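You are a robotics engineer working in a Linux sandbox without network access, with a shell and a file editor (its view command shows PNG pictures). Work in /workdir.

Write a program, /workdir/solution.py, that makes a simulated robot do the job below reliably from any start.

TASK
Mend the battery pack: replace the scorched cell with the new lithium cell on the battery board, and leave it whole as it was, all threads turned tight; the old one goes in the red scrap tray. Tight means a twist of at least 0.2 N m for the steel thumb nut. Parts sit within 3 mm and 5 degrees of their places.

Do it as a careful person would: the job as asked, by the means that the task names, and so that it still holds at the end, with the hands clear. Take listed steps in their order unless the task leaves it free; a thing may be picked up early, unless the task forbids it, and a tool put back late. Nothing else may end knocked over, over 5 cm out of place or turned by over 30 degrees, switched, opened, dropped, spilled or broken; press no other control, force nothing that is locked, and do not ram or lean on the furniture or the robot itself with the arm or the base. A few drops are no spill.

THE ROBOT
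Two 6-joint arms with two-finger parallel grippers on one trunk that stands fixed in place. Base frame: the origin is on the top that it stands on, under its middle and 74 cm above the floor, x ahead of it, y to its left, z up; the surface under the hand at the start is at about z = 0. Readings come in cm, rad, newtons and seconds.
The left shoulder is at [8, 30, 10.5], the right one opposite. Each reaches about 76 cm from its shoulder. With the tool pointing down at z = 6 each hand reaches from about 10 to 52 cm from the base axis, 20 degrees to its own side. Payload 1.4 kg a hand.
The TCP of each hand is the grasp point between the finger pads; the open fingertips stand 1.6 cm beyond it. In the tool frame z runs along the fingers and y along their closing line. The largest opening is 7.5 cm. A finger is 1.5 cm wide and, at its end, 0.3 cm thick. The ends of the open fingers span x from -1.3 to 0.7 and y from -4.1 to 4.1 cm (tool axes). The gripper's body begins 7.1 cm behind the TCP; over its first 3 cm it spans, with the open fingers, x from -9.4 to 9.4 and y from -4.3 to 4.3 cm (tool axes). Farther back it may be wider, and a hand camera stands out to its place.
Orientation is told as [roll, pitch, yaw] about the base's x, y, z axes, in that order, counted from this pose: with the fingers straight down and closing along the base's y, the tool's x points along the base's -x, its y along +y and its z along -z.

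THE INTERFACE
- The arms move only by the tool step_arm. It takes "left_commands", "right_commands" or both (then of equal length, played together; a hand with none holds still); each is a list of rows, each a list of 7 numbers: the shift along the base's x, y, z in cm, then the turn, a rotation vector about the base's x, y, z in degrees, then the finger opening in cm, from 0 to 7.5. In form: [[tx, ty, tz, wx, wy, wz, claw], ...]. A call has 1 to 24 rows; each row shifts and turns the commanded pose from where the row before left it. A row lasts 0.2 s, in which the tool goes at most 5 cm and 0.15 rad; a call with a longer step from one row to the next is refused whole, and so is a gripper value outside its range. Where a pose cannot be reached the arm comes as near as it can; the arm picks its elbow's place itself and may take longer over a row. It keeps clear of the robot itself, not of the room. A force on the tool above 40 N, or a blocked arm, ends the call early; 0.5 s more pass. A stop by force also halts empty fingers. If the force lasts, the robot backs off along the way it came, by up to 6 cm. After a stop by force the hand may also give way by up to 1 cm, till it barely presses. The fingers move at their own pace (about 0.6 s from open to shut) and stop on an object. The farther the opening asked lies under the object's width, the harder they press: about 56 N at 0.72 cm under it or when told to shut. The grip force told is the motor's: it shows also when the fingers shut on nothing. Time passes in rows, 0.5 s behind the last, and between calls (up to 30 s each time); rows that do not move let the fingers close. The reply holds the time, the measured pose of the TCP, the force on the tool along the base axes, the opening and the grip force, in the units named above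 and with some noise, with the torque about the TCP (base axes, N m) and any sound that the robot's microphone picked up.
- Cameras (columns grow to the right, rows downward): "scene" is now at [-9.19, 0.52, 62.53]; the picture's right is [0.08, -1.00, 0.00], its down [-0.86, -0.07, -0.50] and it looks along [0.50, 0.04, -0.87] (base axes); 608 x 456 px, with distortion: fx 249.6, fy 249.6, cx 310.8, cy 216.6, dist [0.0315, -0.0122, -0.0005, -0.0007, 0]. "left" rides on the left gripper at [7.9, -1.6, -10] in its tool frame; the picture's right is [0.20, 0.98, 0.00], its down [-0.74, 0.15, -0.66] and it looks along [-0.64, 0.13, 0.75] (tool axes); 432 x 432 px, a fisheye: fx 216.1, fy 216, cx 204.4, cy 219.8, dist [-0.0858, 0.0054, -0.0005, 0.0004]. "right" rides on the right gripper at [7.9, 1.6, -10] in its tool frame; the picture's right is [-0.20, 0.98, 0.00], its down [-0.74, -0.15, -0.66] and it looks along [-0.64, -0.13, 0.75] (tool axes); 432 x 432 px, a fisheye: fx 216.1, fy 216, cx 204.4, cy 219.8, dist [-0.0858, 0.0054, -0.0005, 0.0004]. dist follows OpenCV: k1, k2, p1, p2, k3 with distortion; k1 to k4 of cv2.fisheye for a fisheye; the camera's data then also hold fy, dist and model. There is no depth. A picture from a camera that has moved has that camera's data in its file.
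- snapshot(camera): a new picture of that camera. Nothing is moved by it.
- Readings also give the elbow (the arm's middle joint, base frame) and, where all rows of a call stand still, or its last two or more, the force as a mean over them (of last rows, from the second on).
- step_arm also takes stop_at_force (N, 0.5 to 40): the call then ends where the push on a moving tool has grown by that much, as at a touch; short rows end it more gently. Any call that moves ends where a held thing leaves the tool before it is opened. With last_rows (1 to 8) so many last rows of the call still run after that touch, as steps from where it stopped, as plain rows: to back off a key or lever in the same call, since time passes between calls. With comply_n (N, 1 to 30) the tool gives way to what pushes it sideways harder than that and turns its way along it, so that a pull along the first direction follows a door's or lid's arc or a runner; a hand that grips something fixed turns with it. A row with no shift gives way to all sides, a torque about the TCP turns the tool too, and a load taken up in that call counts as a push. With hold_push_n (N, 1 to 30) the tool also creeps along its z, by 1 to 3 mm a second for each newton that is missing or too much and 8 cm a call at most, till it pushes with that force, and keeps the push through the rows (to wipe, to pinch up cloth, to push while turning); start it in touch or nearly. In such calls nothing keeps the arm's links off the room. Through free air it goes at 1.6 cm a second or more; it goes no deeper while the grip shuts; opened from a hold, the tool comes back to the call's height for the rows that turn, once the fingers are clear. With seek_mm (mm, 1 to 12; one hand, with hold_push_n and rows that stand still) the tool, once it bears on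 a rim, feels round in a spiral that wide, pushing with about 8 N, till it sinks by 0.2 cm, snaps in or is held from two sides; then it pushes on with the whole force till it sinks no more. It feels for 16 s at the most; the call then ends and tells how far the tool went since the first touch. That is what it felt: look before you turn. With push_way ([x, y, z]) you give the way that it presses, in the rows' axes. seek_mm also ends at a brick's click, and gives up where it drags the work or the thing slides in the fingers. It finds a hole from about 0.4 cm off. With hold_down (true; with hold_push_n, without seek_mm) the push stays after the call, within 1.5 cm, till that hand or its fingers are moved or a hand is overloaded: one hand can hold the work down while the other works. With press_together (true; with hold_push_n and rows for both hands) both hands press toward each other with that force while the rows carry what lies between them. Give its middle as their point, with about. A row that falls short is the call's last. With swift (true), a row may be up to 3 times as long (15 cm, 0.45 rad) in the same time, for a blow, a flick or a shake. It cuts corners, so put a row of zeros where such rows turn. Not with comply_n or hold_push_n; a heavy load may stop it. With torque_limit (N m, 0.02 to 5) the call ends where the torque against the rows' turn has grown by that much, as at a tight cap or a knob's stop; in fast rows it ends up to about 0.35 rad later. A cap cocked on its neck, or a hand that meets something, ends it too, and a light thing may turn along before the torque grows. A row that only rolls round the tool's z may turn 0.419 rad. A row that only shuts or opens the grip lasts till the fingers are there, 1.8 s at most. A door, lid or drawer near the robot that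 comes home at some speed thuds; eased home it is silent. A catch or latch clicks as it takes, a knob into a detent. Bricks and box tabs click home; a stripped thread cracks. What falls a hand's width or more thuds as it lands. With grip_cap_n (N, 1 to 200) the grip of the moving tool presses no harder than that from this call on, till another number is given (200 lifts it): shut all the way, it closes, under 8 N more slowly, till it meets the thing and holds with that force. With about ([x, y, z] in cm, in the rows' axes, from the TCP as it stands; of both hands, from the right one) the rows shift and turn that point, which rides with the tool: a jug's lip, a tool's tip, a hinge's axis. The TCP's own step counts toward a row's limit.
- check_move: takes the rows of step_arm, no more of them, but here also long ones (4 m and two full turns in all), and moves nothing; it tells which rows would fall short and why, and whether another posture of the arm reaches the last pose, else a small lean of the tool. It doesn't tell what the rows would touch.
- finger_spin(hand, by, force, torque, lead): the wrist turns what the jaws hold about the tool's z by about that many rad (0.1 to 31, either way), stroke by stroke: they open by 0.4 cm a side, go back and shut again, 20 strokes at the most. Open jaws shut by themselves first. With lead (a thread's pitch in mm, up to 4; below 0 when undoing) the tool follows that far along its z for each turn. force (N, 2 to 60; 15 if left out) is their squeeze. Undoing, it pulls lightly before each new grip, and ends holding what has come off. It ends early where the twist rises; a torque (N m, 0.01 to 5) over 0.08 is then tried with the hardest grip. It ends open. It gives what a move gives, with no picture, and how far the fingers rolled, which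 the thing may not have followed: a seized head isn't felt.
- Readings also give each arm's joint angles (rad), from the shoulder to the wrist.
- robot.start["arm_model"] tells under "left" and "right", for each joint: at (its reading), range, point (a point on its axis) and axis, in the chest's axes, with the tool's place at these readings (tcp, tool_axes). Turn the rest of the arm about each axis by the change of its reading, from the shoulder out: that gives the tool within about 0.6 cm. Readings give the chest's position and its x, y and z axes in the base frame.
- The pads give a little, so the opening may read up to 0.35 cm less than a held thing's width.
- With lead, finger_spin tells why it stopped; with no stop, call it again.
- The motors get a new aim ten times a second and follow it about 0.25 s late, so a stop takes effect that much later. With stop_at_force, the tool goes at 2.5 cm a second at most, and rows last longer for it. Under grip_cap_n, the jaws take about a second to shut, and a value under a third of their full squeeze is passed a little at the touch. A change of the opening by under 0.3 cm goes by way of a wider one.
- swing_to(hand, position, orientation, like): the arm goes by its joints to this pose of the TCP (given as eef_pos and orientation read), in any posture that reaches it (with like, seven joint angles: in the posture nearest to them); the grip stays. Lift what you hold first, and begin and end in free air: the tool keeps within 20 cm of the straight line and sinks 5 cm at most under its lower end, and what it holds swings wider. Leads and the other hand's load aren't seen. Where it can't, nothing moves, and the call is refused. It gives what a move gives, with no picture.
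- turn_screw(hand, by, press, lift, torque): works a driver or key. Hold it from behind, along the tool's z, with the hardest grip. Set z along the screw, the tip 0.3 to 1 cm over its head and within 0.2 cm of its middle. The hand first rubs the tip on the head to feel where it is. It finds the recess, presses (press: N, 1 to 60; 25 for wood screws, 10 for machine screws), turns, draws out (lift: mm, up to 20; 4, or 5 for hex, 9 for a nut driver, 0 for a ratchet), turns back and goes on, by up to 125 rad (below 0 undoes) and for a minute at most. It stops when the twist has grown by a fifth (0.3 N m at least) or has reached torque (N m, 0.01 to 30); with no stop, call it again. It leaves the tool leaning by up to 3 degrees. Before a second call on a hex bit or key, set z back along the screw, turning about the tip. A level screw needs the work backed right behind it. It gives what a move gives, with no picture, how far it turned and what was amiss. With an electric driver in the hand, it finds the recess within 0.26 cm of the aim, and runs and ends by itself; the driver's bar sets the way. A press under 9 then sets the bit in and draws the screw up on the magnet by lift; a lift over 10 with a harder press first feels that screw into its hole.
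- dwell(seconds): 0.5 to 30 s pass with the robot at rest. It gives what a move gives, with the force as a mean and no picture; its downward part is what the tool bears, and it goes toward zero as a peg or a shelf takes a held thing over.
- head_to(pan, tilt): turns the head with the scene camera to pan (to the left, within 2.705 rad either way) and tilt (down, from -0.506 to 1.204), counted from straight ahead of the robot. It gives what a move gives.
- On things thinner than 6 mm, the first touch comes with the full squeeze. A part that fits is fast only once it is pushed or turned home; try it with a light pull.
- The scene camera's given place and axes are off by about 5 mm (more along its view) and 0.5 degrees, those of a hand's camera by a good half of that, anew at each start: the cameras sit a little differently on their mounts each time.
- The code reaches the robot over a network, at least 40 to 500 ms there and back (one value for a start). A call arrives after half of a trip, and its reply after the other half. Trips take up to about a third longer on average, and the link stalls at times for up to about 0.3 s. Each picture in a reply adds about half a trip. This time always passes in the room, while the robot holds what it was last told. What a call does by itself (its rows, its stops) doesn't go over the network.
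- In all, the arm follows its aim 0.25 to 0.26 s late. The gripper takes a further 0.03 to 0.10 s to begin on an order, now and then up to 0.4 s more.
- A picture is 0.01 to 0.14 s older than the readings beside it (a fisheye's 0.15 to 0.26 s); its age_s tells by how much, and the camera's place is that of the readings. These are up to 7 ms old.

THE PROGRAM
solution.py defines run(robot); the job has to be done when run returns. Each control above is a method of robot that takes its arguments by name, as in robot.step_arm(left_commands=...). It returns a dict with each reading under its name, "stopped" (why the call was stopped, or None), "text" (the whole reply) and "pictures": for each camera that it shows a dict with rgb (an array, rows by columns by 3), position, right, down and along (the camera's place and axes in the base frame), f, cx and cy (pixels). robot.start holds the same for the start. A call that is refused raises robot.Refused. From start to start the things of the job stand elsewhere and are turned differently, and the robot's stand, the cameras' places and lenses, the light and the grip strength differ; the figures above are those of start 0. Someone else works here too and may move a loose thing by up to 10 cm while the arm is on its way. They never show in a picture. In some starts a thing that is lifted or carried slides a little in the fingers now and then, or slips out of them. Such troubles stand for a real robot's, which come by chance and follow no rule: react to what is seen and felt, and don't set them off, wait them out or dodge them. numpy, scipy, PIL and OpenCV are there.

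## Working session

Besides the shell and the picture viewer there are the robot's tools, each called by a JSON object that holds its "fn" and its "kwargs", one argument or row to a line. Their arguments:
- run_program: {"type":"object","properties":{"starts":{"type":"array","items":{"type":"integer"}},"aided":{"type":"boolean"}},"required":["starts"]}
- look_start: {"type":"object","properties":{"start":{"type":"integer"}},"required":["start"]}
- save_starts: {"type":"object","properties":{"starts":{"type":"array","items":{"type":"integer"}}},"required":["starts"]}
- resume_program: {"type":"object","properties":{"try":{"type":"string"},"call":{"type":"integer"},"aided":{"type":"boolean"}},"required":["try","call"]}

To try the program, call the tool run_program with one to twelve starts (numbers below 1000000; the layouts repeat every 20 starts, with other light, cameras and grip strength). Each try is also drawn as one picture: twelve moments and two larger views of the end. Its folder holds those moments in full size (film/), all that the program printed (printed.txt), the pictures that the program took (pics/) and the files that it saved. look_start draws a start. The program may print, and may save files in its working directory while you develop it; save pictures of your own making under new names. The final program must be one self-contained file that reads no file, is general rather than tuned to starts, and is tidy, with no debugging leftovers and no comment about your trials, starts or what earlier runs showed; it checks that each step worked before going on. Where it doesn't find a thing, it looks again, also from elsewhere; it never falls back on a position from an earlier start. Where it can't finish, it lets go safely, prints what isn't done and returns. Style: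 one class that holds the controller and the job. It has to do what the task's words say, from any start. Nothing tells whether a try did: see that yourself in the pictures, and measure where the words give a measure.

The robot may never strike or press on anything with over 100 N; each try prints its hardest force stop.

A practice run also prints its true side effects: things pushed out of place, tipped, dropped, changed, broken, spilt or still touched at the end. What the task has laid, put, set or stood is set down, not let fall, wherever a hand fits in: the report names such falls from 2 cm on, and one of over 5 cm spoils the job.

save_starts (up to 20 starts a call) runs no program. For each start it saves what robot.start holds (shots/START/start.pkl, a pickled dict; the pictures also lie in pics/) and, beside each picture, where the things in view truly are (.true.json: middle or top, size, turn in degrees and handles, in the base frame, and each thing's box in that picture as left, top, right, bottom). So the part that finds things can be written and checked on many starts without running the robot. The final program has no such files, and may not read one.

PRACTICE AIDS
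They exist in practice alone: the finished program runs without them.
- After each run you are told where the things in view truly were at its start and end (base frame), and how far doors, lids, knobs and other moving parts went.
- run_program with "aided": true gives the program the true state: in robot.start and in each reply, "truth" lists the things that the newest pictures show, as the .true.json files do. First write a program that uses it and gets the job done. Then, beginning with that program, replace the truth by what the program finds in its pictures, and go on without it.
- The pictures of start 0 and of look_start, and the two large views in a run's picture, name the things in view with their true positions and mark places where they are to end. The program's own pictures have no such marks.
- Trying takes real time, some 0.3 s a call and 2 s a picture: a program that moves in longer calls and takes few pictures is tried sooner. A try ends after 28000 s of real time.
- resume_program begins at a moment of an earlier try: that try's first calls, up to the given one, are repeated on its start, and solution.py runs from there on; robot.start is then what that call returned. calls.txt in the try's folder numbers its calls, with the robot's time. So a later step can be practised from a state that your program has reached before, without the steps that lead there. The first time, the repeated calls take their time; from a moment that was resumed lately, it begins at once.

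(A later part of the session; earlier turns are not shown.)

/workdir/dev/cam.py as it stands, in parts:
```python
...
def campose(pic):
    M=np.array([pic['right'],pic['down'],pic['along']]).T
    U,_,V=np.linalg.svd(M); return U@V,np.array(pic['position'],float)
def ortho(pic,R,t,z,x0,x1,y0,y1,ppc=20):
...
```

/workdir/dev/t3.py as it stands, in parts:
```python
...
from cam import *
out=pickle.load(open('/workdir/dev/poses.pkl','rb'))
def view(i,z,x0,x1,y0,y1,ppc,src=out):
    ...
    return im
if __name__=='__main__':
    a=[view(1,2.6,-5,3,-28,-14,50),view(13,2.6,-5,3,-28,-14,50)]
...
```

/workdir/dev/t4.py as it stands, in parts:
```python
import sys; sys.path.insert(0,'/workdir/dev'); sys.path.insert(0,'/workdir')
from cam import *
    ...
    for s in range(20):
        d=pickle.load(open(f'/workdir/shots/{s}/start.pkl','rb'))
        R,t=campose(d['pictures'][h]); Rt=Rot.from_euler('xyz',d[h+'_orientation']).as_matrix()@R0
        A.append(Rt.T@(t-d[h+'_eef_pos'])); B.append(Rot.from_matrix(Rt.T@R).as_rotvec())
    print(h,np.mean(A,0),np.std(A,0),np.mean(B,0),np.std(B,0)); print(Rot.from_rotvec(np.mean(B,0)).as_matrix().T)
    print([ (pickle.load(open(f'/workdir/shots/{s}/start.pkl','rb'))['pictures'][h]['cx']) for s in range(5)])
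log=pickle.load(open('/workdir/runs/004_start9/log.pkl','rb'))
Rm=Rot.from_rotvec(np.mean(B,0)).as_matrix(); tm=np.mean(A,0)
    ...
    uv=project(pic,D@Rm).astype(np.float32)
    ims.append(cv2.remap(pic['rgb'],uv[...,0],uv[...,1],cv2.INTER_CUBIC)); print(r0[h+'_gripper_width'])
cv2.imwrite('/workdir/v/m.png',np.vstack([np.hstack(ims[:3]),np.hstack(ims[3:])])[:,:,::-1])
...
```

View /workdir/v/m.png

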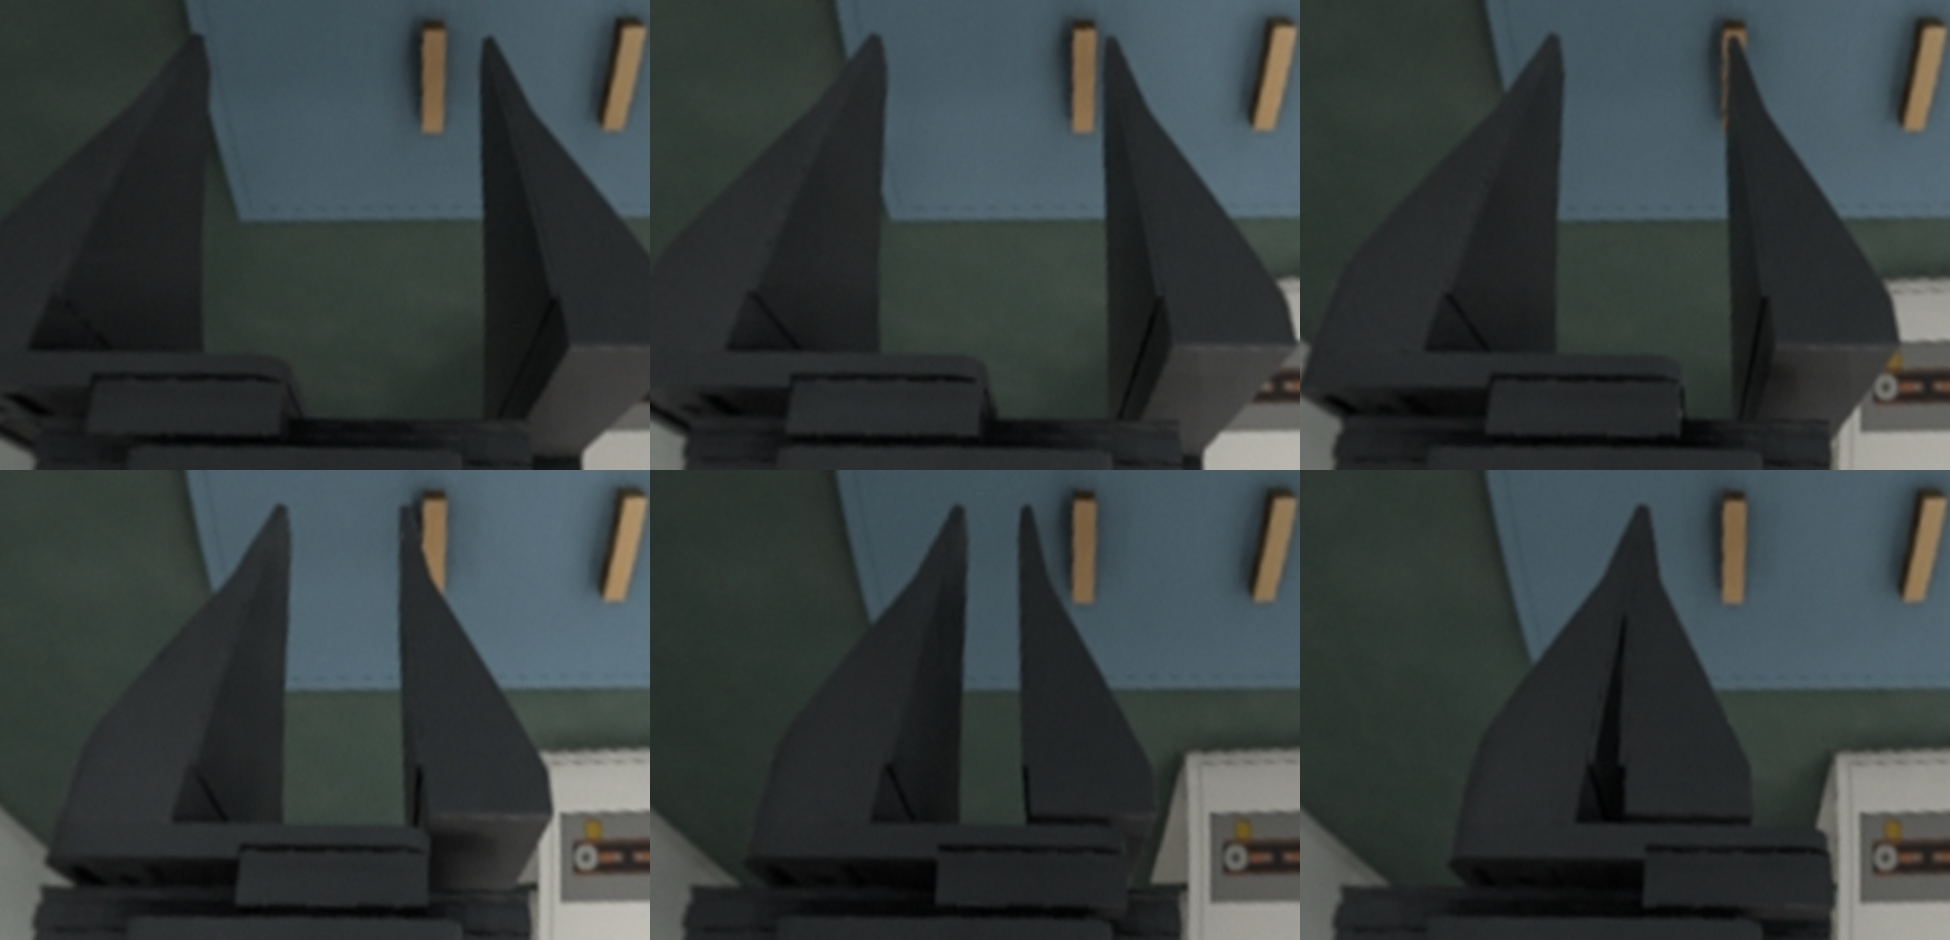

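```bash
cd /workdir; cat > dev/vis.py <<'EOF'
from types import SimpleNamespace as NS
import cv2
import numpy as np
from scipy.spatial.transform import Rotation as Rot
from scipy.special import expit

def pose(R=None, p=(0, 0, 0)):
    T = np.eye(4)
    if R is not None:
        T[:3, :3] = R
    T[:3, 3] = p
    return T
def turn(v): return Rot.from_rotvec(np.asarray(v, float)).as_matrix()
def rotvec(R): return Rot.from_matrix(R[:3, :3]).as_rotvec()
def apply(T, P): return np.asarray(P, float) @ T[:3, :3].T + T[:3, 3]
inv = np.linalg.inv
norm = np.linalg.norm
def unit(v): return v / (norm(v, axis=-1, keepdims=True) + 1e-12)

def project(pic, P):
    x, y, z = P[..., 0], P[..., 1], P[..., 2]
    k = pic['dist']
    if pic['model'] == 'fisheye':
        r = np.hypot(x, y) + 1e-12
        t = np.arctan2(r, z)
        s = t * np.polyval([*k[3::-1], 1], t * t) / r
        u, v = x * s, y * s
    else:
        a, b = x / np.maximum(z, 1e-3), y / np.maximum(z, 1e-3)
        r2 = np.minimum(a * a + b * b, 3)
        g = 1 + r2 * (k[0] + r2 * (k[1] + r2 * k[4]))
        u = a * g + 2 * k[2] * a * b + k[3] * (r2 + 2 * a * a)
        v = b * g + 2 * k[3] * a * b + k[2] * (r2 + 2 * b * b)
    return np.stack([pic['f'] * u + pic['cx'], pic['fy'] * v + pic['cy']], -1)

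def sample(img, uv):
    q = np.clip(uv, -9, 9999).reshape(-1, 2).astype(np.float32)
    n = len(q)
    q = np.pad(q, ((0, -n % 256 + 256), (0, 0))).reshape(-1, 256, 2)
    out = cv2.remap(img, q, None, cv2.INTER_LINEAR)
    return out.reshape(-1, *img.shape[2:])[:n].reshape(uv.shape[:-1] + img.shape[2:])

def segment(a, b, out, kind, step):
    a, b = np.asarray(a, float), np.asarray(b, float)
    n = max(1, int(norm(b - a) / step))
    s = (np.arange(n)[:, None] + .5) / n
    return np.hstack([a + s * (b - a), np.tile([*unit(b - a), *out, kind], (n, 1))])

def box_edges(lo, hi, eye, kind, step, top_only=False, trim=.15, n=None):
    """Silhouette of a box as seen from eye."""
    lo, hi = np.array(lo, float), np.array(hi, float)
    rows = []
    for i in range(3):
        j, k = (i + 1) % 3, (i + 2) % 3
        for sj in (-1, 1):
            for sk in (-1, 1):
                a = lo.copy()
                a[j], a[k] = (lo, hi)[sj > 0][j], (lo, hi)[sk > 0][k]
                b = a.copy()
                a[i], b[i] = lo[i] + trim, hi[i] - trim
                if top_only:
                    wanted = i != 2 and a[2] == hi[2]
                else:
                    wanted = (sj * (eye[j] - a[j]) > 0) != (sk * (eye[k] - a[k]) > 0)
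                if wanted and b[i] > a[i]:
                    out = np.zeros(3)
                    out[j], out[k] = sj, sk
                    if top_only: out[2] = 0
                    rows.append(segment(a, b, out, kind, step))
    return np.vstack(rows)

def hidden(P, eye, boxes, margin=.12):
    """Which points lie behind one of the boxes."""
    hid = np.zeros(len(P), bool)
    d = eye - P + 1e-9
    for lo, hi in boxes:
        a, b = (np.array(lo) - margin - P) / d, (np.array(hi) + margin - P) / d
        near, far = np.minimum(a, b).max(1), np.maximum(a, b).min(1)
        hid |= (near < far) & (near > 0) & (near < 1)
    return hid

ANY, MAT, OFFMAT, ORANGE, YELLOW, DARK, RED, GREEN, CELL = range(9)

def make_view(pic, T):
    """T: board -> camera guess"""
    rgb = pic['rgb'].astype(np.float32)
    log = np.log(cv2.GaussianBlur(rgb, (0, 0), .8) + 6)
    h, w = rgb.shape[:2]
    ok = np.zeros((h, w), np.float32)
    ok[3:-3, 3:-3] = 1
    if pic['model'] == 'fisheye':
        yy, xx = np.mgrid[:h, :w]
        ok *= np.hypot(xx - pic['cx'], yy - pic['cy']) < 211
    uv = project(pic, apply(T, [[x, y, 1] for x in range(-10, 17, 2) for y in range(-34, 35, 2)]))
    c = sample(log, uv)[sample(ok, uv) > .9]
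    blue = c[:, 2] - c[:, 0]
    c = c[c[:, 1] > np.percentile(c[:, 1], 30)]
    blue = c[:, 2] - c[:, 0]
    c = np.median(c[blue >= np.percentile(blue, 50)], 0)
    r, g, b = np.moveaxis(log - c, 2, 0)
    mat = expit((.17 - np.hypot(b - r, 1.5 * (b - g))) / .03) * expit((g + .75) / .1)
    maps = np.stack([mat * 0, mat, 1 - mat,
                     expit((r - b - .85) / .08) * expit((r - g - .48) / .05),
                     expit((g - b - .55) / .08) * expit((.45 - r + g) / .05),
                     expit((-g - .4) / .1),
                     expit((r - g - .8) / .1) * expit((b - g + .3) / .08),
                     expit((g - r - .2) / .06) * expit((g - b - .15) / .05), mat * 0])
    maps[CELL] = np.maximum(maps[RED], maps[GREEN])
    return NS(pic=pic, rgb=cv2.GaussianBlur(rgb, (0, 0), .6) * np.float32(100 / np.exp(c)), ok=ok, maps=maps.astype(np.float32), T=T, log=log - c)

def find_edges(view, T, rows, reach, ok=None):
    P = rows[:, :3]
    uv = project(view.pic, apply(T, P))
    along = unit(project(view.pic, apply(T, P + .02 * rows[:, 3:6])) - uv)
    across = along[:, ::-1] * [1, -1]
    across *= np.sign(((project(view.pic, apply(T, P + .02 * rows[:, 6:9])) - uv) * across).sum(1))[:, None]
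    s = np.arange(-reach - 2, reach + 2.1, .5)
    q = uv[:, None] + s[:, None] * across[:, None]
    colour = sum(sample(view.rgb, q + d * along[:, None]) for d in (-1, 0, 1)) / 3
    slope = norm(colour[:, 5:-3] - colour[:, 3:-5], axis=2)
    fits = np.ones_like(slope)
    for kind in set(rows[:, 9].astype(int)) - {ANY}:
        m = sample(view.maps[kind], q[rows[:, 9] == kind])
        fits[rows[:, 9] == kind] = m[:, :-8] - m[:, 8:]
    peak = np.zeros_like(slope, bool)
    peak[:, 1:-1] = (slope[:, 1:-1] >= slope[:, :-2]) & (slope[:, 1:-1] > slope[:, 2:])
    score = np.where(peak & (fits > .3) & (slope > 3), fits * np.sqrt(slope) / (1 + (s[4:-4] / reach) ** 2 / 2), 0)
    i, j = np.arange(len(rows)), np.clip(score.argmax(1), 1, score.shape[1] - 2)
    a, b, c = slope[i, j - 1], slope[i, j], slope[i, j + 1]
    off = s[4:-4][j] + np.clip(.25 * (a - c) / (a - 2 * b + c - 1e-6), -.25, .25)
    hit = uv + off[:, None] * across
    seen = (sample(view.ok if ok is None else ok, uv) > .9)
    return hit, across, seen & (score.max(1) > 0), seen

def align(view, T0, edges, sigma, reaches, pivot=(0, 0, 0), ok=None):
    """T0: body -> camera."""
    sigma = np.array(sigma, float)
    free = np.flatnonzero(sigma)
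    pivot = np.array(pivot, float)
    def placed(x):
        R = turn(x[:3])
        return T0 @ pose(R, x[3:] + pivot - R @ pivot)
    x = np.zeros(6)
    for reach in reaches:
        T = placed(x)
        rows = edges(inv(T)[:3, 3])
        hit, across, found, seen = find_edges(view, T, rows, reach, ok)
        P, hit, across = rows[found, :3], hit[found], across[found]
        def miss(x): return ((project(view.pic, apply(placed(x), P)) - hit) * across).sum(1)
        for scale in (reach / 2, reach / 3, reach / 5, reach / 5):
            e = miss(x)
            J = np.stack([(miss(x + np.eye(6)[k] * 1e-4) - e) / 1e-4 for k in free], 1)
            w = 1 / (1 + (e / scale) ** 2) / (2 * scale) ** 2
            H = J.T @ (J * w[:, None]) + np.diag(sigma[free] ** -2.)
            x[free] -= np.linalg.solve(H, J.T @ (w * e) + x[free] / sigma[free] ** 2)
    e = miss(x)
    sd = np.zeros(6)
    sd[free] = np.sqrt(np.diag(inv(H)))
    return NS(T=placed(x), x=x, sd=sd, good=int((abs(e) < .8).sum()), share=(abs(e) < .8).sum() / max(1, seen.sum()), e=e, hit=hit, across=across, rows=rows[found], allrows=rows[seen], found=found)

def draw(view, fits, scale=3, crop=None):
    im = view.pic['rgb'][:, :, ::-1]
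    im = (255 * (im / 255.) ** .7).astype(np.uint8)
    im = cv2.resize(im, None, fx=scale, fy=scale, interpolation=cv2.INTER_CUBIC)
    for f in fits:
        for u in project(view.pic, apply(f.T, f.allrows[:, :3])):
            cv2.circle(im, tuple(np.round((u + .5) * scale - .5).astype(int).tolist()), 1, (0, 255, 255), -1)
        for u, e in zip(f.hit, f.e):
            cv2.circle(im, tuple(np.round((u + .5) * scale - .5).astype(int).tolist()), 1, (0, 255, 0) if abs(e) < .8 else (0, 0, 255), -1)
    if view.pic['model'] == 'fisheye': im = im[::-1, ::-1]
    if crop: im = im[crop[1] * scale:crop[3] * scale, crop[0] * scale:crop[2] * scale]
    return np.ascontiguousarray(im)
def campose(pic):
    U,_,V=np.linalg.svd(np.array([pic['right'],pic['down'],pic['along']]).T); return pose(U@V,pic['position'])
EOF
cat > dev/ba.py <<'EOF'
import sys,pickle; sys.path.insert(0,'/workdir/dev')
from vis import *
from scipy.optimize import least_squares
np.set_printoptions(suppress=True,linewidth=200,precision=3)
out=pickle.load(open('/workdir/dev/poses.pkl','rb'))
# name: lo, hi, kind, step, top_only
B=dict(mat=[[-12,-36,0],[18,36,1],MAT,1.,True],
 plate=[[-4.2,-9.5,1],[4.2,9.5,1.3],OFFMAT,.5,True],
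 base=[[-1.6,-8.1,1.3],[1.6,8.1,1.9],ORANGE,.4,False],
 plug=[[-3.4,-6.9,1.3],[-1.8,-5.3,2.1],YELLOW,.3,False],
 stand=[[-2.7,-26.6,1],[.4,-17.6,2.6],OFFMAT,.5,False],
 rest1=[[6.4,-16.2,1],[11.4,-15.2,1.9],OFFMAT,.5,False],
 rest2=[[6.4,-25.2,1],[11.4,-24.2,1.9],OFFMAT,.5,False],
 bar=[[-1.3,-8.2,8.7],[1.3,8.2,9.7],DARK,.4,False],
 strip=[[-.4,-1.8,9.7],[.4,1.8,9.72],ORANGE,.3,True])
occ=[([-1.3,-8.2,8.7],[1.3,8.2,9.7]),([-1.4,-8.2,9.8],[1.4,-5.4,11.1]),([-1.4,5.4,9.8],[1.4,8.2,11.1]),([-.9,-4.5,3],[.9,4.5,8.5]),([-1.5,-5,2.2],[1.5,5,3.4]),([-.5,6.3,2.2],[.5,7.3,8.5]),([-.5,-7.3,2.2],[.5,-6.3,8.5]),(B['plug'][0],B['plug'][1])]
names=list(B)
def edges(eye):
    o=[]
    for i,n in enumerate(names):
        lo,hi,k,st,top=B[n]
        r=box_edges(lo,hi,eye,k,st,top)
        if n=='base': r=r[(abs(r[:,1])>5.3)|(r[:,2]<lo[2]+.01)]
        # fractional coordinates
        f=(r[:,:3]-lo)/(np.array(hi)-lo)
        o.append(np.hstack([r,np.full((len(r),1),i),f]))
    o=np.vstack(o)
    return o[~hidden(o[:,:3],eye,occ)]
def gmask(view):
    g=view.log[...,1]; m=((g<-.55)&(view.maps[MAT]<.3)&(abs(view.log[...,1]-view.log[...,2]-.12)<.1)).astype(np.uint8)
    n,lab=cv2.connectedComponents(cv2.erode(m,np.ones((3,3))))
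    m=cv2.dilate((lab==lab[400,216]).astype(np.uint8),np.ones((11,11))); m[:165]=0
    return view.ok*(1-m)
views=[]
for pic,R,t in out:
    v=make_view(pic,inv(pose(R,t))); v.ok=gmask(v); views.append(v)
for it in range(3):
    fits=[]
    for v in views:
        f=align(v,v.T,edges,[.05]*3+[1]*3,(3,2),inv(v.T)[:3,3]); v.T=f.T; fits.append(f)
    L0=np.array([B[n][0]+B[n][1] for n in names],float)
    fix=np.zeros_like(L0,bool); fix[0]=True; fix[[1,4,5,6,8],2]=True
    def res(x):
        L=L0.copy(); L[~fix]+=x[:(~fix).sum()]; c=x[(~fix).sum():].reshape(-1,6); o=[]
        for v,f,d in zip(views,fits,c):
            l=L[f.rows[:,10].astype(int)]; P=l[:,:3]+f.rows[:,11:]*(l[:,3:]-l[:,:3])
            o.append(((project(v.pic,apply(pose(turn(d[:3]/20),d[3:])@v.T,P))-f.hit)*f.across).sum(1))
        return np.r_[np.concatenate(o),x[:(~fix).sum()]*.5]
    r=least_squares(res,np.zeros((~fix).sum()+6*len(views)),loss='cauchy',f_scale=.4,max_nfev=8)
    L=L0.copy(); L[~fix]+=r.x[:(~fix).sum()]
    for n,l in zip(names,L): B[n][0]=list(l[:3]);B[n][1]=list(l[3:])
    for v,d in zip(views,r.x[(~fix).sum():].reshape(-1,6)): v.T=pose(turn(d[:3]/20),d[3:])@v.T
    print(np.median(abs(r.fun)))
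for n,l in zip(names,L): print(n,l,'c',(l[:3]+l[3:])/2,'s',l[3:]-l[:3])
for f in fits[:8]: print(f.good,round(f.share,2),np.degrees(f.sd[:3]),f.sd[3:])
pickle.dump([(v.pic,inv(v.T)[:3,:3],inv(v.T)[:3,3]) for v in views],open('/workdir/dev/poses2.pkl','wb'))
cv2.imwrite('/workdir/v/m.png',np.vstack([np.hstack([draw(views[i],[fits[i]],2,(0,130,432,432)) for i in r]) for r in((4,6),(9,17))]))
EOF
time python3 dev/ba.py
```

```text
0.11428941666140069
0.09554026338965951
0.09315730815592807
mat [-12. -36.   0.  18.  36.   1.] c [3.  0.  0.5] s [30. 72.  1.]
plate [-4.216 -9.439  1.     4.155  9.512  1.564] c [-0.031  0.036  1.282] s [ 8.372 18.951  0.564]
base [-1.561 -7.961  1.602  1.564  8.011  2.147] c [0.002 0.025 1.874] s [ 3.125 15.972  0.546]
plug [-3.335 -6.763  1.518 -1.862 -5.203  2.396] c [-2.599 -5.983  1.957] s [1.474 1.559 0.878]
stand [ -2.662 -26.663   1.      0.62  -17.402   2.567] c [ -1.021 -22.033   1.784] s [3.283 9.261 1.567]
rest1 [  6.45  -15.993   1.     11.47  -15.009   2.064] c [  8.96  -15.501   1.532] s [5.02  0.983 1.064]
rest2 [  6.466 -25.022   1.     11.493 -24.041   2.043] c [  8.979 -24.532   1.522] s [5.027 0.981 1.043]
bar [-1.307 -8.16   8.797  1.249  8.199  9.834] c [-0.029  0.02   9.316] s [ 2.555 16.358  1.036]
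strip [-0.441 -1.76   9.7    0.356  1.843  9.833] c [-0.042  0.041  9.766] s [0.796 3.604 0.133]
292 0.88 [0.094 0.084 0.062] [0.034 0.051 0.025]
302 0.86 [0.075 0.074 0.056] [0.026 0.04  0.021]
377 0.87 [0.081 0.075 0.057] [0.034 0.051 0.027]
422 0.9 [0.052 0.062 0.046] [0.025 0.034 0.024]
366 0.91 [0.051 0.064 0.044] [0.024 0.032 0.024]
322 0.88 [0.056 0.103 0.04 ] [0.041 0.031 0.035]
236 0.92 [0.104 0.096 0.051] [0.041 0.04  0.031]
250 0.88 [0.109 0.066 0.057] [0.026 0.047 0.032]
real	0m11.432s
user	0m15.989s
sys	0m0.503s
```

View /workdir/v/m.png

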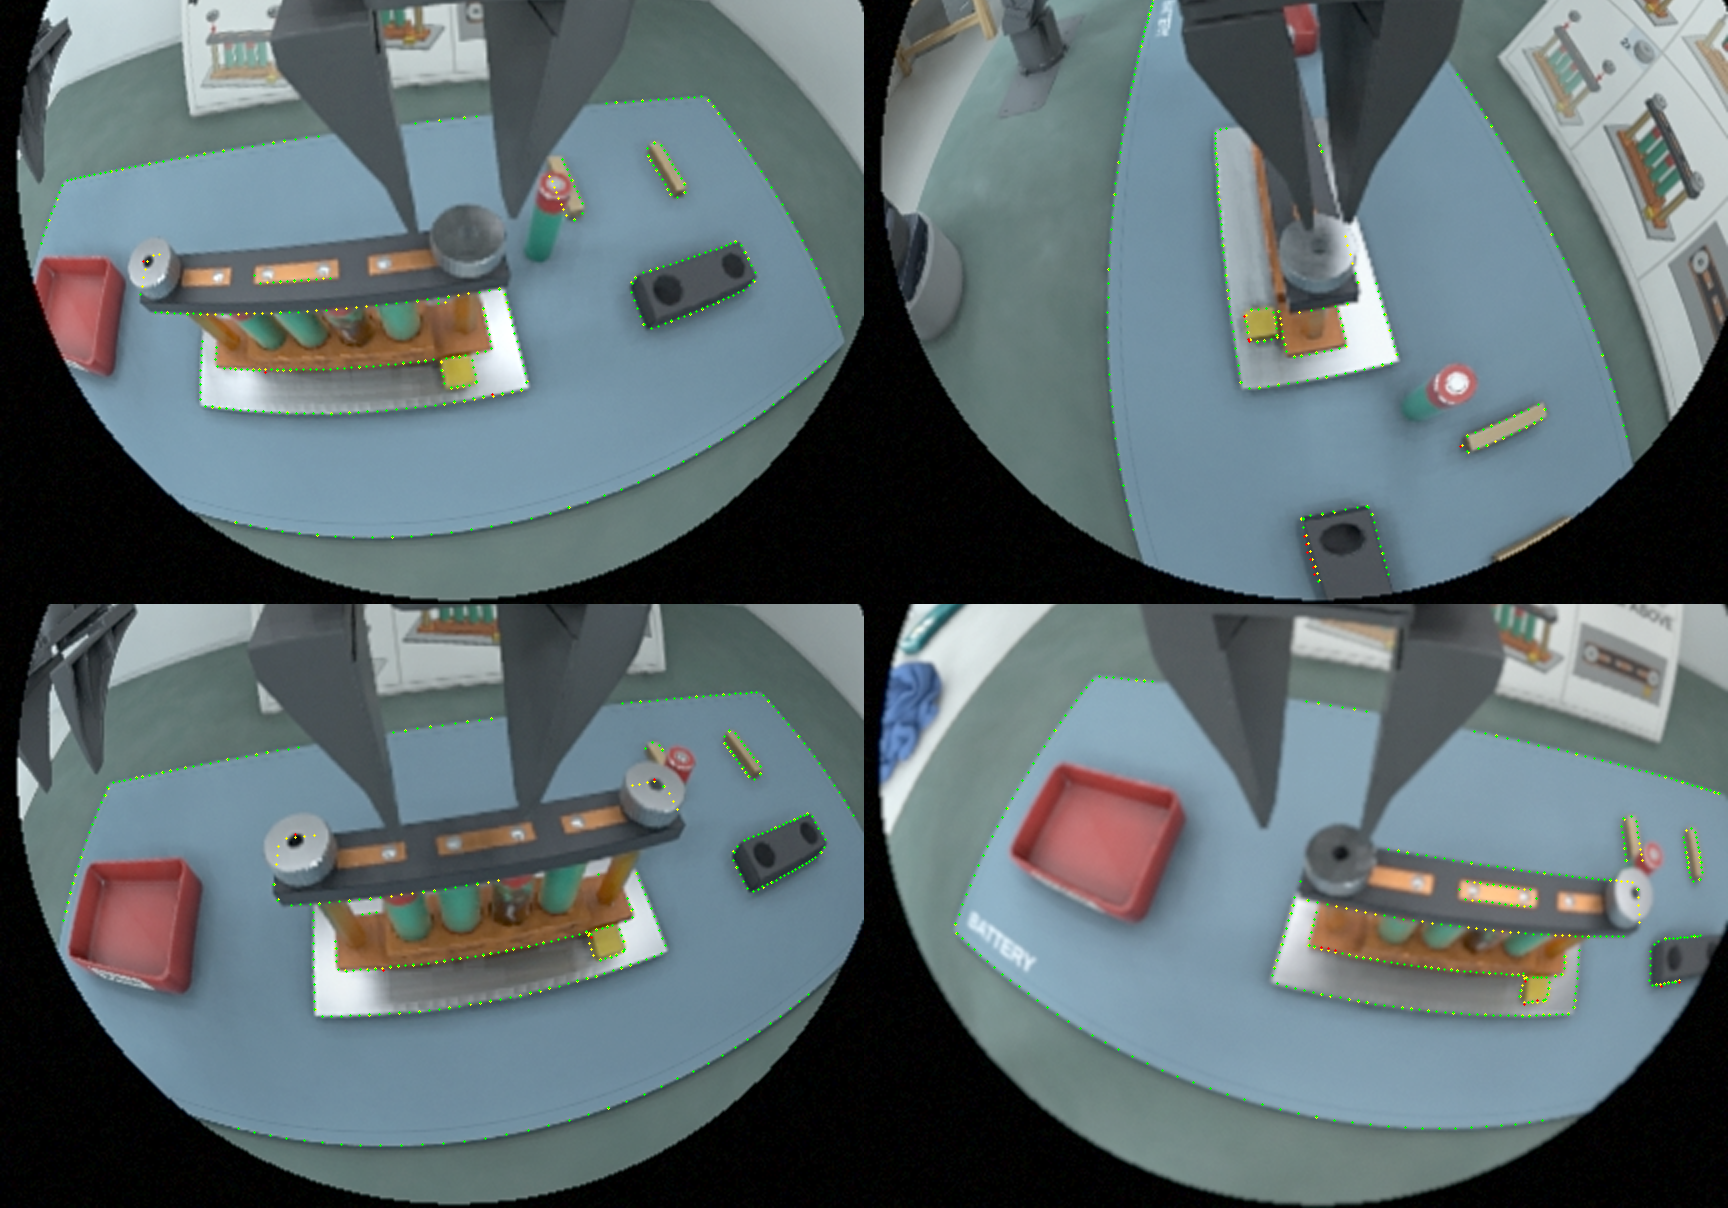

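```bash
cd /workdir; cat > dev/fing.py <<'EOF'
import sys,pickle; sys.path.insert(0,'/workdir/dev')
from vis import *
from scipy.optimize import least_squares
np.set_printoptions(suppress=True,linewidth=200,precision=3)
R0=np.diag([-1.,1.,-1.])
def toolT(r,h): return pose(Rot.from_euler('xyz',r[h+'_orientation']).as_matrix()@R0,r[h+'_eef_pos'])
MOUNT={}
MOUNT['left']=pose(turn([-0.5992378,-0.48801118,1.30428276]),[7.877,-1.624,-9.842])
MOUNT['right']=pose(turn([-0.51513225,-0.63207239,1.69046359]),[7.872,1.625,-10.0])
def model(p):
    outer=np.array([[p[0],p[1],1.2],[p[2],p[3],p[4]],[p[5],p[6],-3.5]])
    inner=np.array([[p[7],p[11],1.2],[p[8],p[11],0],[p[9],p[11],-1.5],[p[10],p[11],-3.5]])
    return outer,inner,p[12]
def edges(p,w):
    outer,inner,zt=model(p); rows=[]
    for s in(-1,1):
        S=np.array([1,s,1]); o=np.array([0,w/2,0])
        for a,b in zip(outer,outer[1:]): rows.append(segment((a+o)*S,(b+o)*S,(0,s,0),ANY,np.linalg.norm(b-a)/12.5))
        for a,b in zip(inner,inner[1:]): rows.append(segment((a+o)*S,(b+o)*S,(0,-s,0),ANY,np.linalg.norm(b-a)/8.5))
        rows.append(segment(np.array([p[0],w/2+.07,zt])*S,np.array([p[0],w/2+.13,zt])*S,(0,0,1),ANY,.06/3.5))
    return np.vstack(rows)
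if __name__=='__main__':
    log=pickle.load(open('/workdir/runs/004_start9/log.pkl','rb'))
    V=[]
    for h,r0,r in log[:4]:
        pic=r['pictures'][h]; V.append((make_view(pic,inv(pose(None,[-27,-2,0])@campose(pic))),r0[h+'_gripper_width']))
    p=np.array([.9,.3,1,.6,-.8,1.1,1.8,.5,-.6,-2.1,-4.5,0,1.35,0,0,0,0])
    def T(p): return inv(pose(turn(p[14:17]/50),[0,p[13],0])@MOUNT['right'])
    for reach in(8,5,3,2,2):
        M=[]
        for v,w in V:
            rows=edges(p,w); hit,ac,found,seen=find_edges(v,T(p),rows,reach); M.append((hit,ac,found))
            if w<4: found[-27:-3]=False
        def res(q): return np.concatenate([((project(v.pic,apply(T(q),edges(q,w)[:,:3]))-m[0])*m[1]).sum(1)[m[2]] for (v,w),m in zip(V,M)]+[q[14:]*.5,(q-p)*.1])
        r=least_squares(res,p,loss='cauchy',f_scale=reach/5); p=r.x; print(np.median(abs(r.fun)),p)
    print(model(p))
    pickle.dump(p,open('/workdir/dev/fing.pkl','wb'))
    for h in('left','right'):
        X=[];ims=[]
        for s in range(20):
            d=pickle.load(open(f'/workdir/shots/{s}/start.pkl','rb')); pic=d['pictures'][h]
            v=make_view(pic,inv(pose(None,[-30,3,0])@campose(pic)))
            f=align(v,inv(MOUNT[h]),lambda e:edges(p,d[h+'_gripper_width']),[.006]*3+[.4]*3,(10,6,3,2,1.5),MOUNT[h][:3,3])
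            X.append(np.r_[np.degrees(f.x[:3]),f.x[3:],f.share,f.sd[3:]]); ims.append(draw(v,[f],2,(90,150,350,270)))
        print(h); print(np.array(X)); print(np.mean(X,0),np.std(X,0))
    cv2.imwrite('/workdir/v/m.png',np.vstack([np.hstack(ims[i:i+3]) for i in range(0,9,3)]))
EOF
time python3 dev/fing.py
```

```text
0.1995657547672 [ 0.755  0.402  0.839  0.727 -0.954  0.965  1.574 -0.693 -2.2   -3.159 -4.05   0.112  1.628 -0.062 -0.097 -0.321 -0.376]
0.16274690267669362 [ 0.723  0.428  0.867  0.749 -1.25   0.962  1.573 -1.189 -2.016 -2.974 -4.198  0.115  1.673 -0.054 -0.149  0.001 -0.308]
0.1354146582148057 [ 0.745  0.408  0.869  0.753 -1.266  0.94   1.605 -1.089 -1.965 -2.917 -4.193  0.106  1.621 -0.057 -0.042 -0.076 -0.316]
0.12042826993443823 [ 0.783  0.38   0.864  0.757 -1.267  0.915  1.63  -0.994 -1.92  -2.877 -4.205  0.098  1.559 -0.061  0.05  -0.064 -0.346]
0.12386771343022378 [ 0.778  0.385  0.864  0.755 -1.267  0.914  1.627 -1.001 -1.932 -2.894 -4.211  0.1    1.568 -0.061  0.035 -0.027 -0.358]
(array([[ 0.778,  0.385,  1.2  ],
       [ 0.864,  0.755, -1.267],
       [ 0.914,  1.627, -3.5  ]]), array([[-1.001,  0.1  ,  1.2  ],
       [-1.932,  0.1  ,  0.   ],
       [-2.894,  0.1  , -1.5  ],
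       [-4.211,  0.1  , -3.5  ]]), np.float64(1.567659406839458))
left
[[-0.12  -0.08   0.128 -0.18   0.099  0.719  0.99   0.036  0.065  0.047]
 [ 0.059  0.062  0.297 -0.51  -0.101  0.6    0.863  0.038  0.072  0.047]
 [ 0.191 -0.08   0.099 -0.301 -0.175  0.163  0.941  0.036  0.068  0.046]
 [-0.23  -0.139  0.403 -0.662 -0.015  0.821  0.922  0.038  0.071  0.047]
 [-0.145  0.099  0.127  0.093  0.01   0.111  0.951  0.035  0.065  0.045]
 [ 0.088  0.107  0.06  -0.033 -0.242  0.492  0.98   0.034  0.071  0.045]
 [-0.155  0.184  0.09  -0.207 -0.121  0.425  0.941  0.036  0.066  0.046]
 [-0.059  0.151  0.089 -0.388  0.196  0.321  0.863  0.038  0.064  0.048]
 [ 0.1    0.015  0.117 -0.201 -0.027  0.288  0.971  0.035  0.069  0.044]
 [ 0.077 -0.15   0.216 -0.601 -0.208  0.444  0.99   0.037  0.065  0.045]
 [-0.427 -0.136  0.175  0.157 -0.078 -0.216  0.931  0.034  0.065  0.043]
 [ 0.022  0.046  0.197 -0.154 -0.002  0.355  0.961  0.035  0.063  0.045]
 [-0.024  0.047  0.188 -0.067 -0.341  0.126  0.99   0.034  0.065  0.043]
 [-0.244  0.02   0.188 -0.321  0.225  0.278  0.931  0.036  0.068  0.047]
 [-0.113 -0.114  0.125 -0.325  0.062  0.294  0.98   0.035  0.067  0.045]
 [ 0.141 -0.276  0.065 -0.182 -0.135 -0.342  0.971  0.038  0.066  0.044]
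 [-0.177 -0.108  0.113 -0.741  0.081  0.541  0.99   0.036  0.063  0.046]
 [-0.058  0.14   0.24  -0.084 -0.118  0.433  0.971  0.035  0.064  0.045]
 [ 0.004 -0.165  0.238 -0.242 -0.428 -0.118  0.971  0.034  0.068  0.042]
 [-0.03  -0.213  0.126 -0.273 -0.045  0.556  0.98   0.038  0.067  0.045]]
[-0.055 -0.03   0.164 -0.261 -0.068  0.315  0.954  0.036  0.067  0.045] [0.147 0.129 0.083 0.229 0.16  0.291 0.037 0.001 0.003 0.002]
right
[[ 0.237  0.068  0.001 -0.257 -0.211  0.299  0.961  0.037  0.066  0.047]
 [ 0.243 -0.038 -0.327 -0.274 -0.272  0.412  0.922  0.041  0.072  0.047]
 [ 0.195 -0.081 -0.004 -0.302 -0.067  0.27   0.971  0.036  0.068  0.045]
 [ 0.252 -0.072 -0.069 -0.319  0.032 -0.128  0.922  0.036  0.069  0.045]
 [ 0.351  0.103 -0.064  0.202 -0.061  0.065  1.     0.037  0.071  0.043]
 [-0.112 -0.029  0.008 -0.258  0.237 -0.012  1.     0.036  0.069  0.044]
 [ 0.398 -0.015 -0.086  0.163  0.031  0.159  1.     0.034  0.07   0.044]
 [ 0.173 -0.177 -0.038 -0.382  0.27   0.021  0.99   0.036  0.067  0.045]
 [ 0.245 -0.093 -0.142 -0.165 -0.196  0.173  0.99   0.037  0.066  0.045]
 [-0.132  0.149  0.076 -0.011  0.031 -0.059  1.     0.038  0.071  0.044]
 [ 0.018  0.101  0.11   0.229 -0.025 -0.306  0.98   0.034  0.07   0.042]
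 [ 0.266 -0.15  -0.021 -0.119 -0.172 -0.038  0.971  0.036  0.068  0.044]
 [-0.074  0.073  0.007  0.074  0.019 -0.201  0.98   0.036  0.068  0.043]
 [ 0.366 -0.095 -0.266 -0.488  0.107  0.647  0.941  0.038  0.071  0.05 ]
 [ 0.173  0.068 -0.025 -0.092 -0.057 -0.291  0.941  0.036  0.069  0.043]
 [ 0.027  0.099  0.022 -0.32  -0.169  0.073  1.     0.036  0.068  0.045]
 [ 0.014 -0.11  -0.094 -0.218  0.215 -0.424  0.882  0.04   0.068  0.042]
 [ 0.181  0.028 -0.085 -0.387  0.001  0.265  1.     0.037  0.067  0.045]
 [ 0.116 -0.011 -0.037  0.086  0.254  0.167  0.99   0.035  0.071  0.045]
 [ 0.331 -0.071 -0.19   0.211 -0.253 -0.397  0.892  0.041  0.075  0.045]]
[ 0.163 -0.013 -0.061 -0.131 -0.014  0.035  0.967  0.037  0.069  0.045] [0.155 0.092 0.103 0.22  0.165 0.271 0.037 0.002 0.002 0.002]
real	0m2.886s
user	0m2.941s
sys	0m0.151s
```

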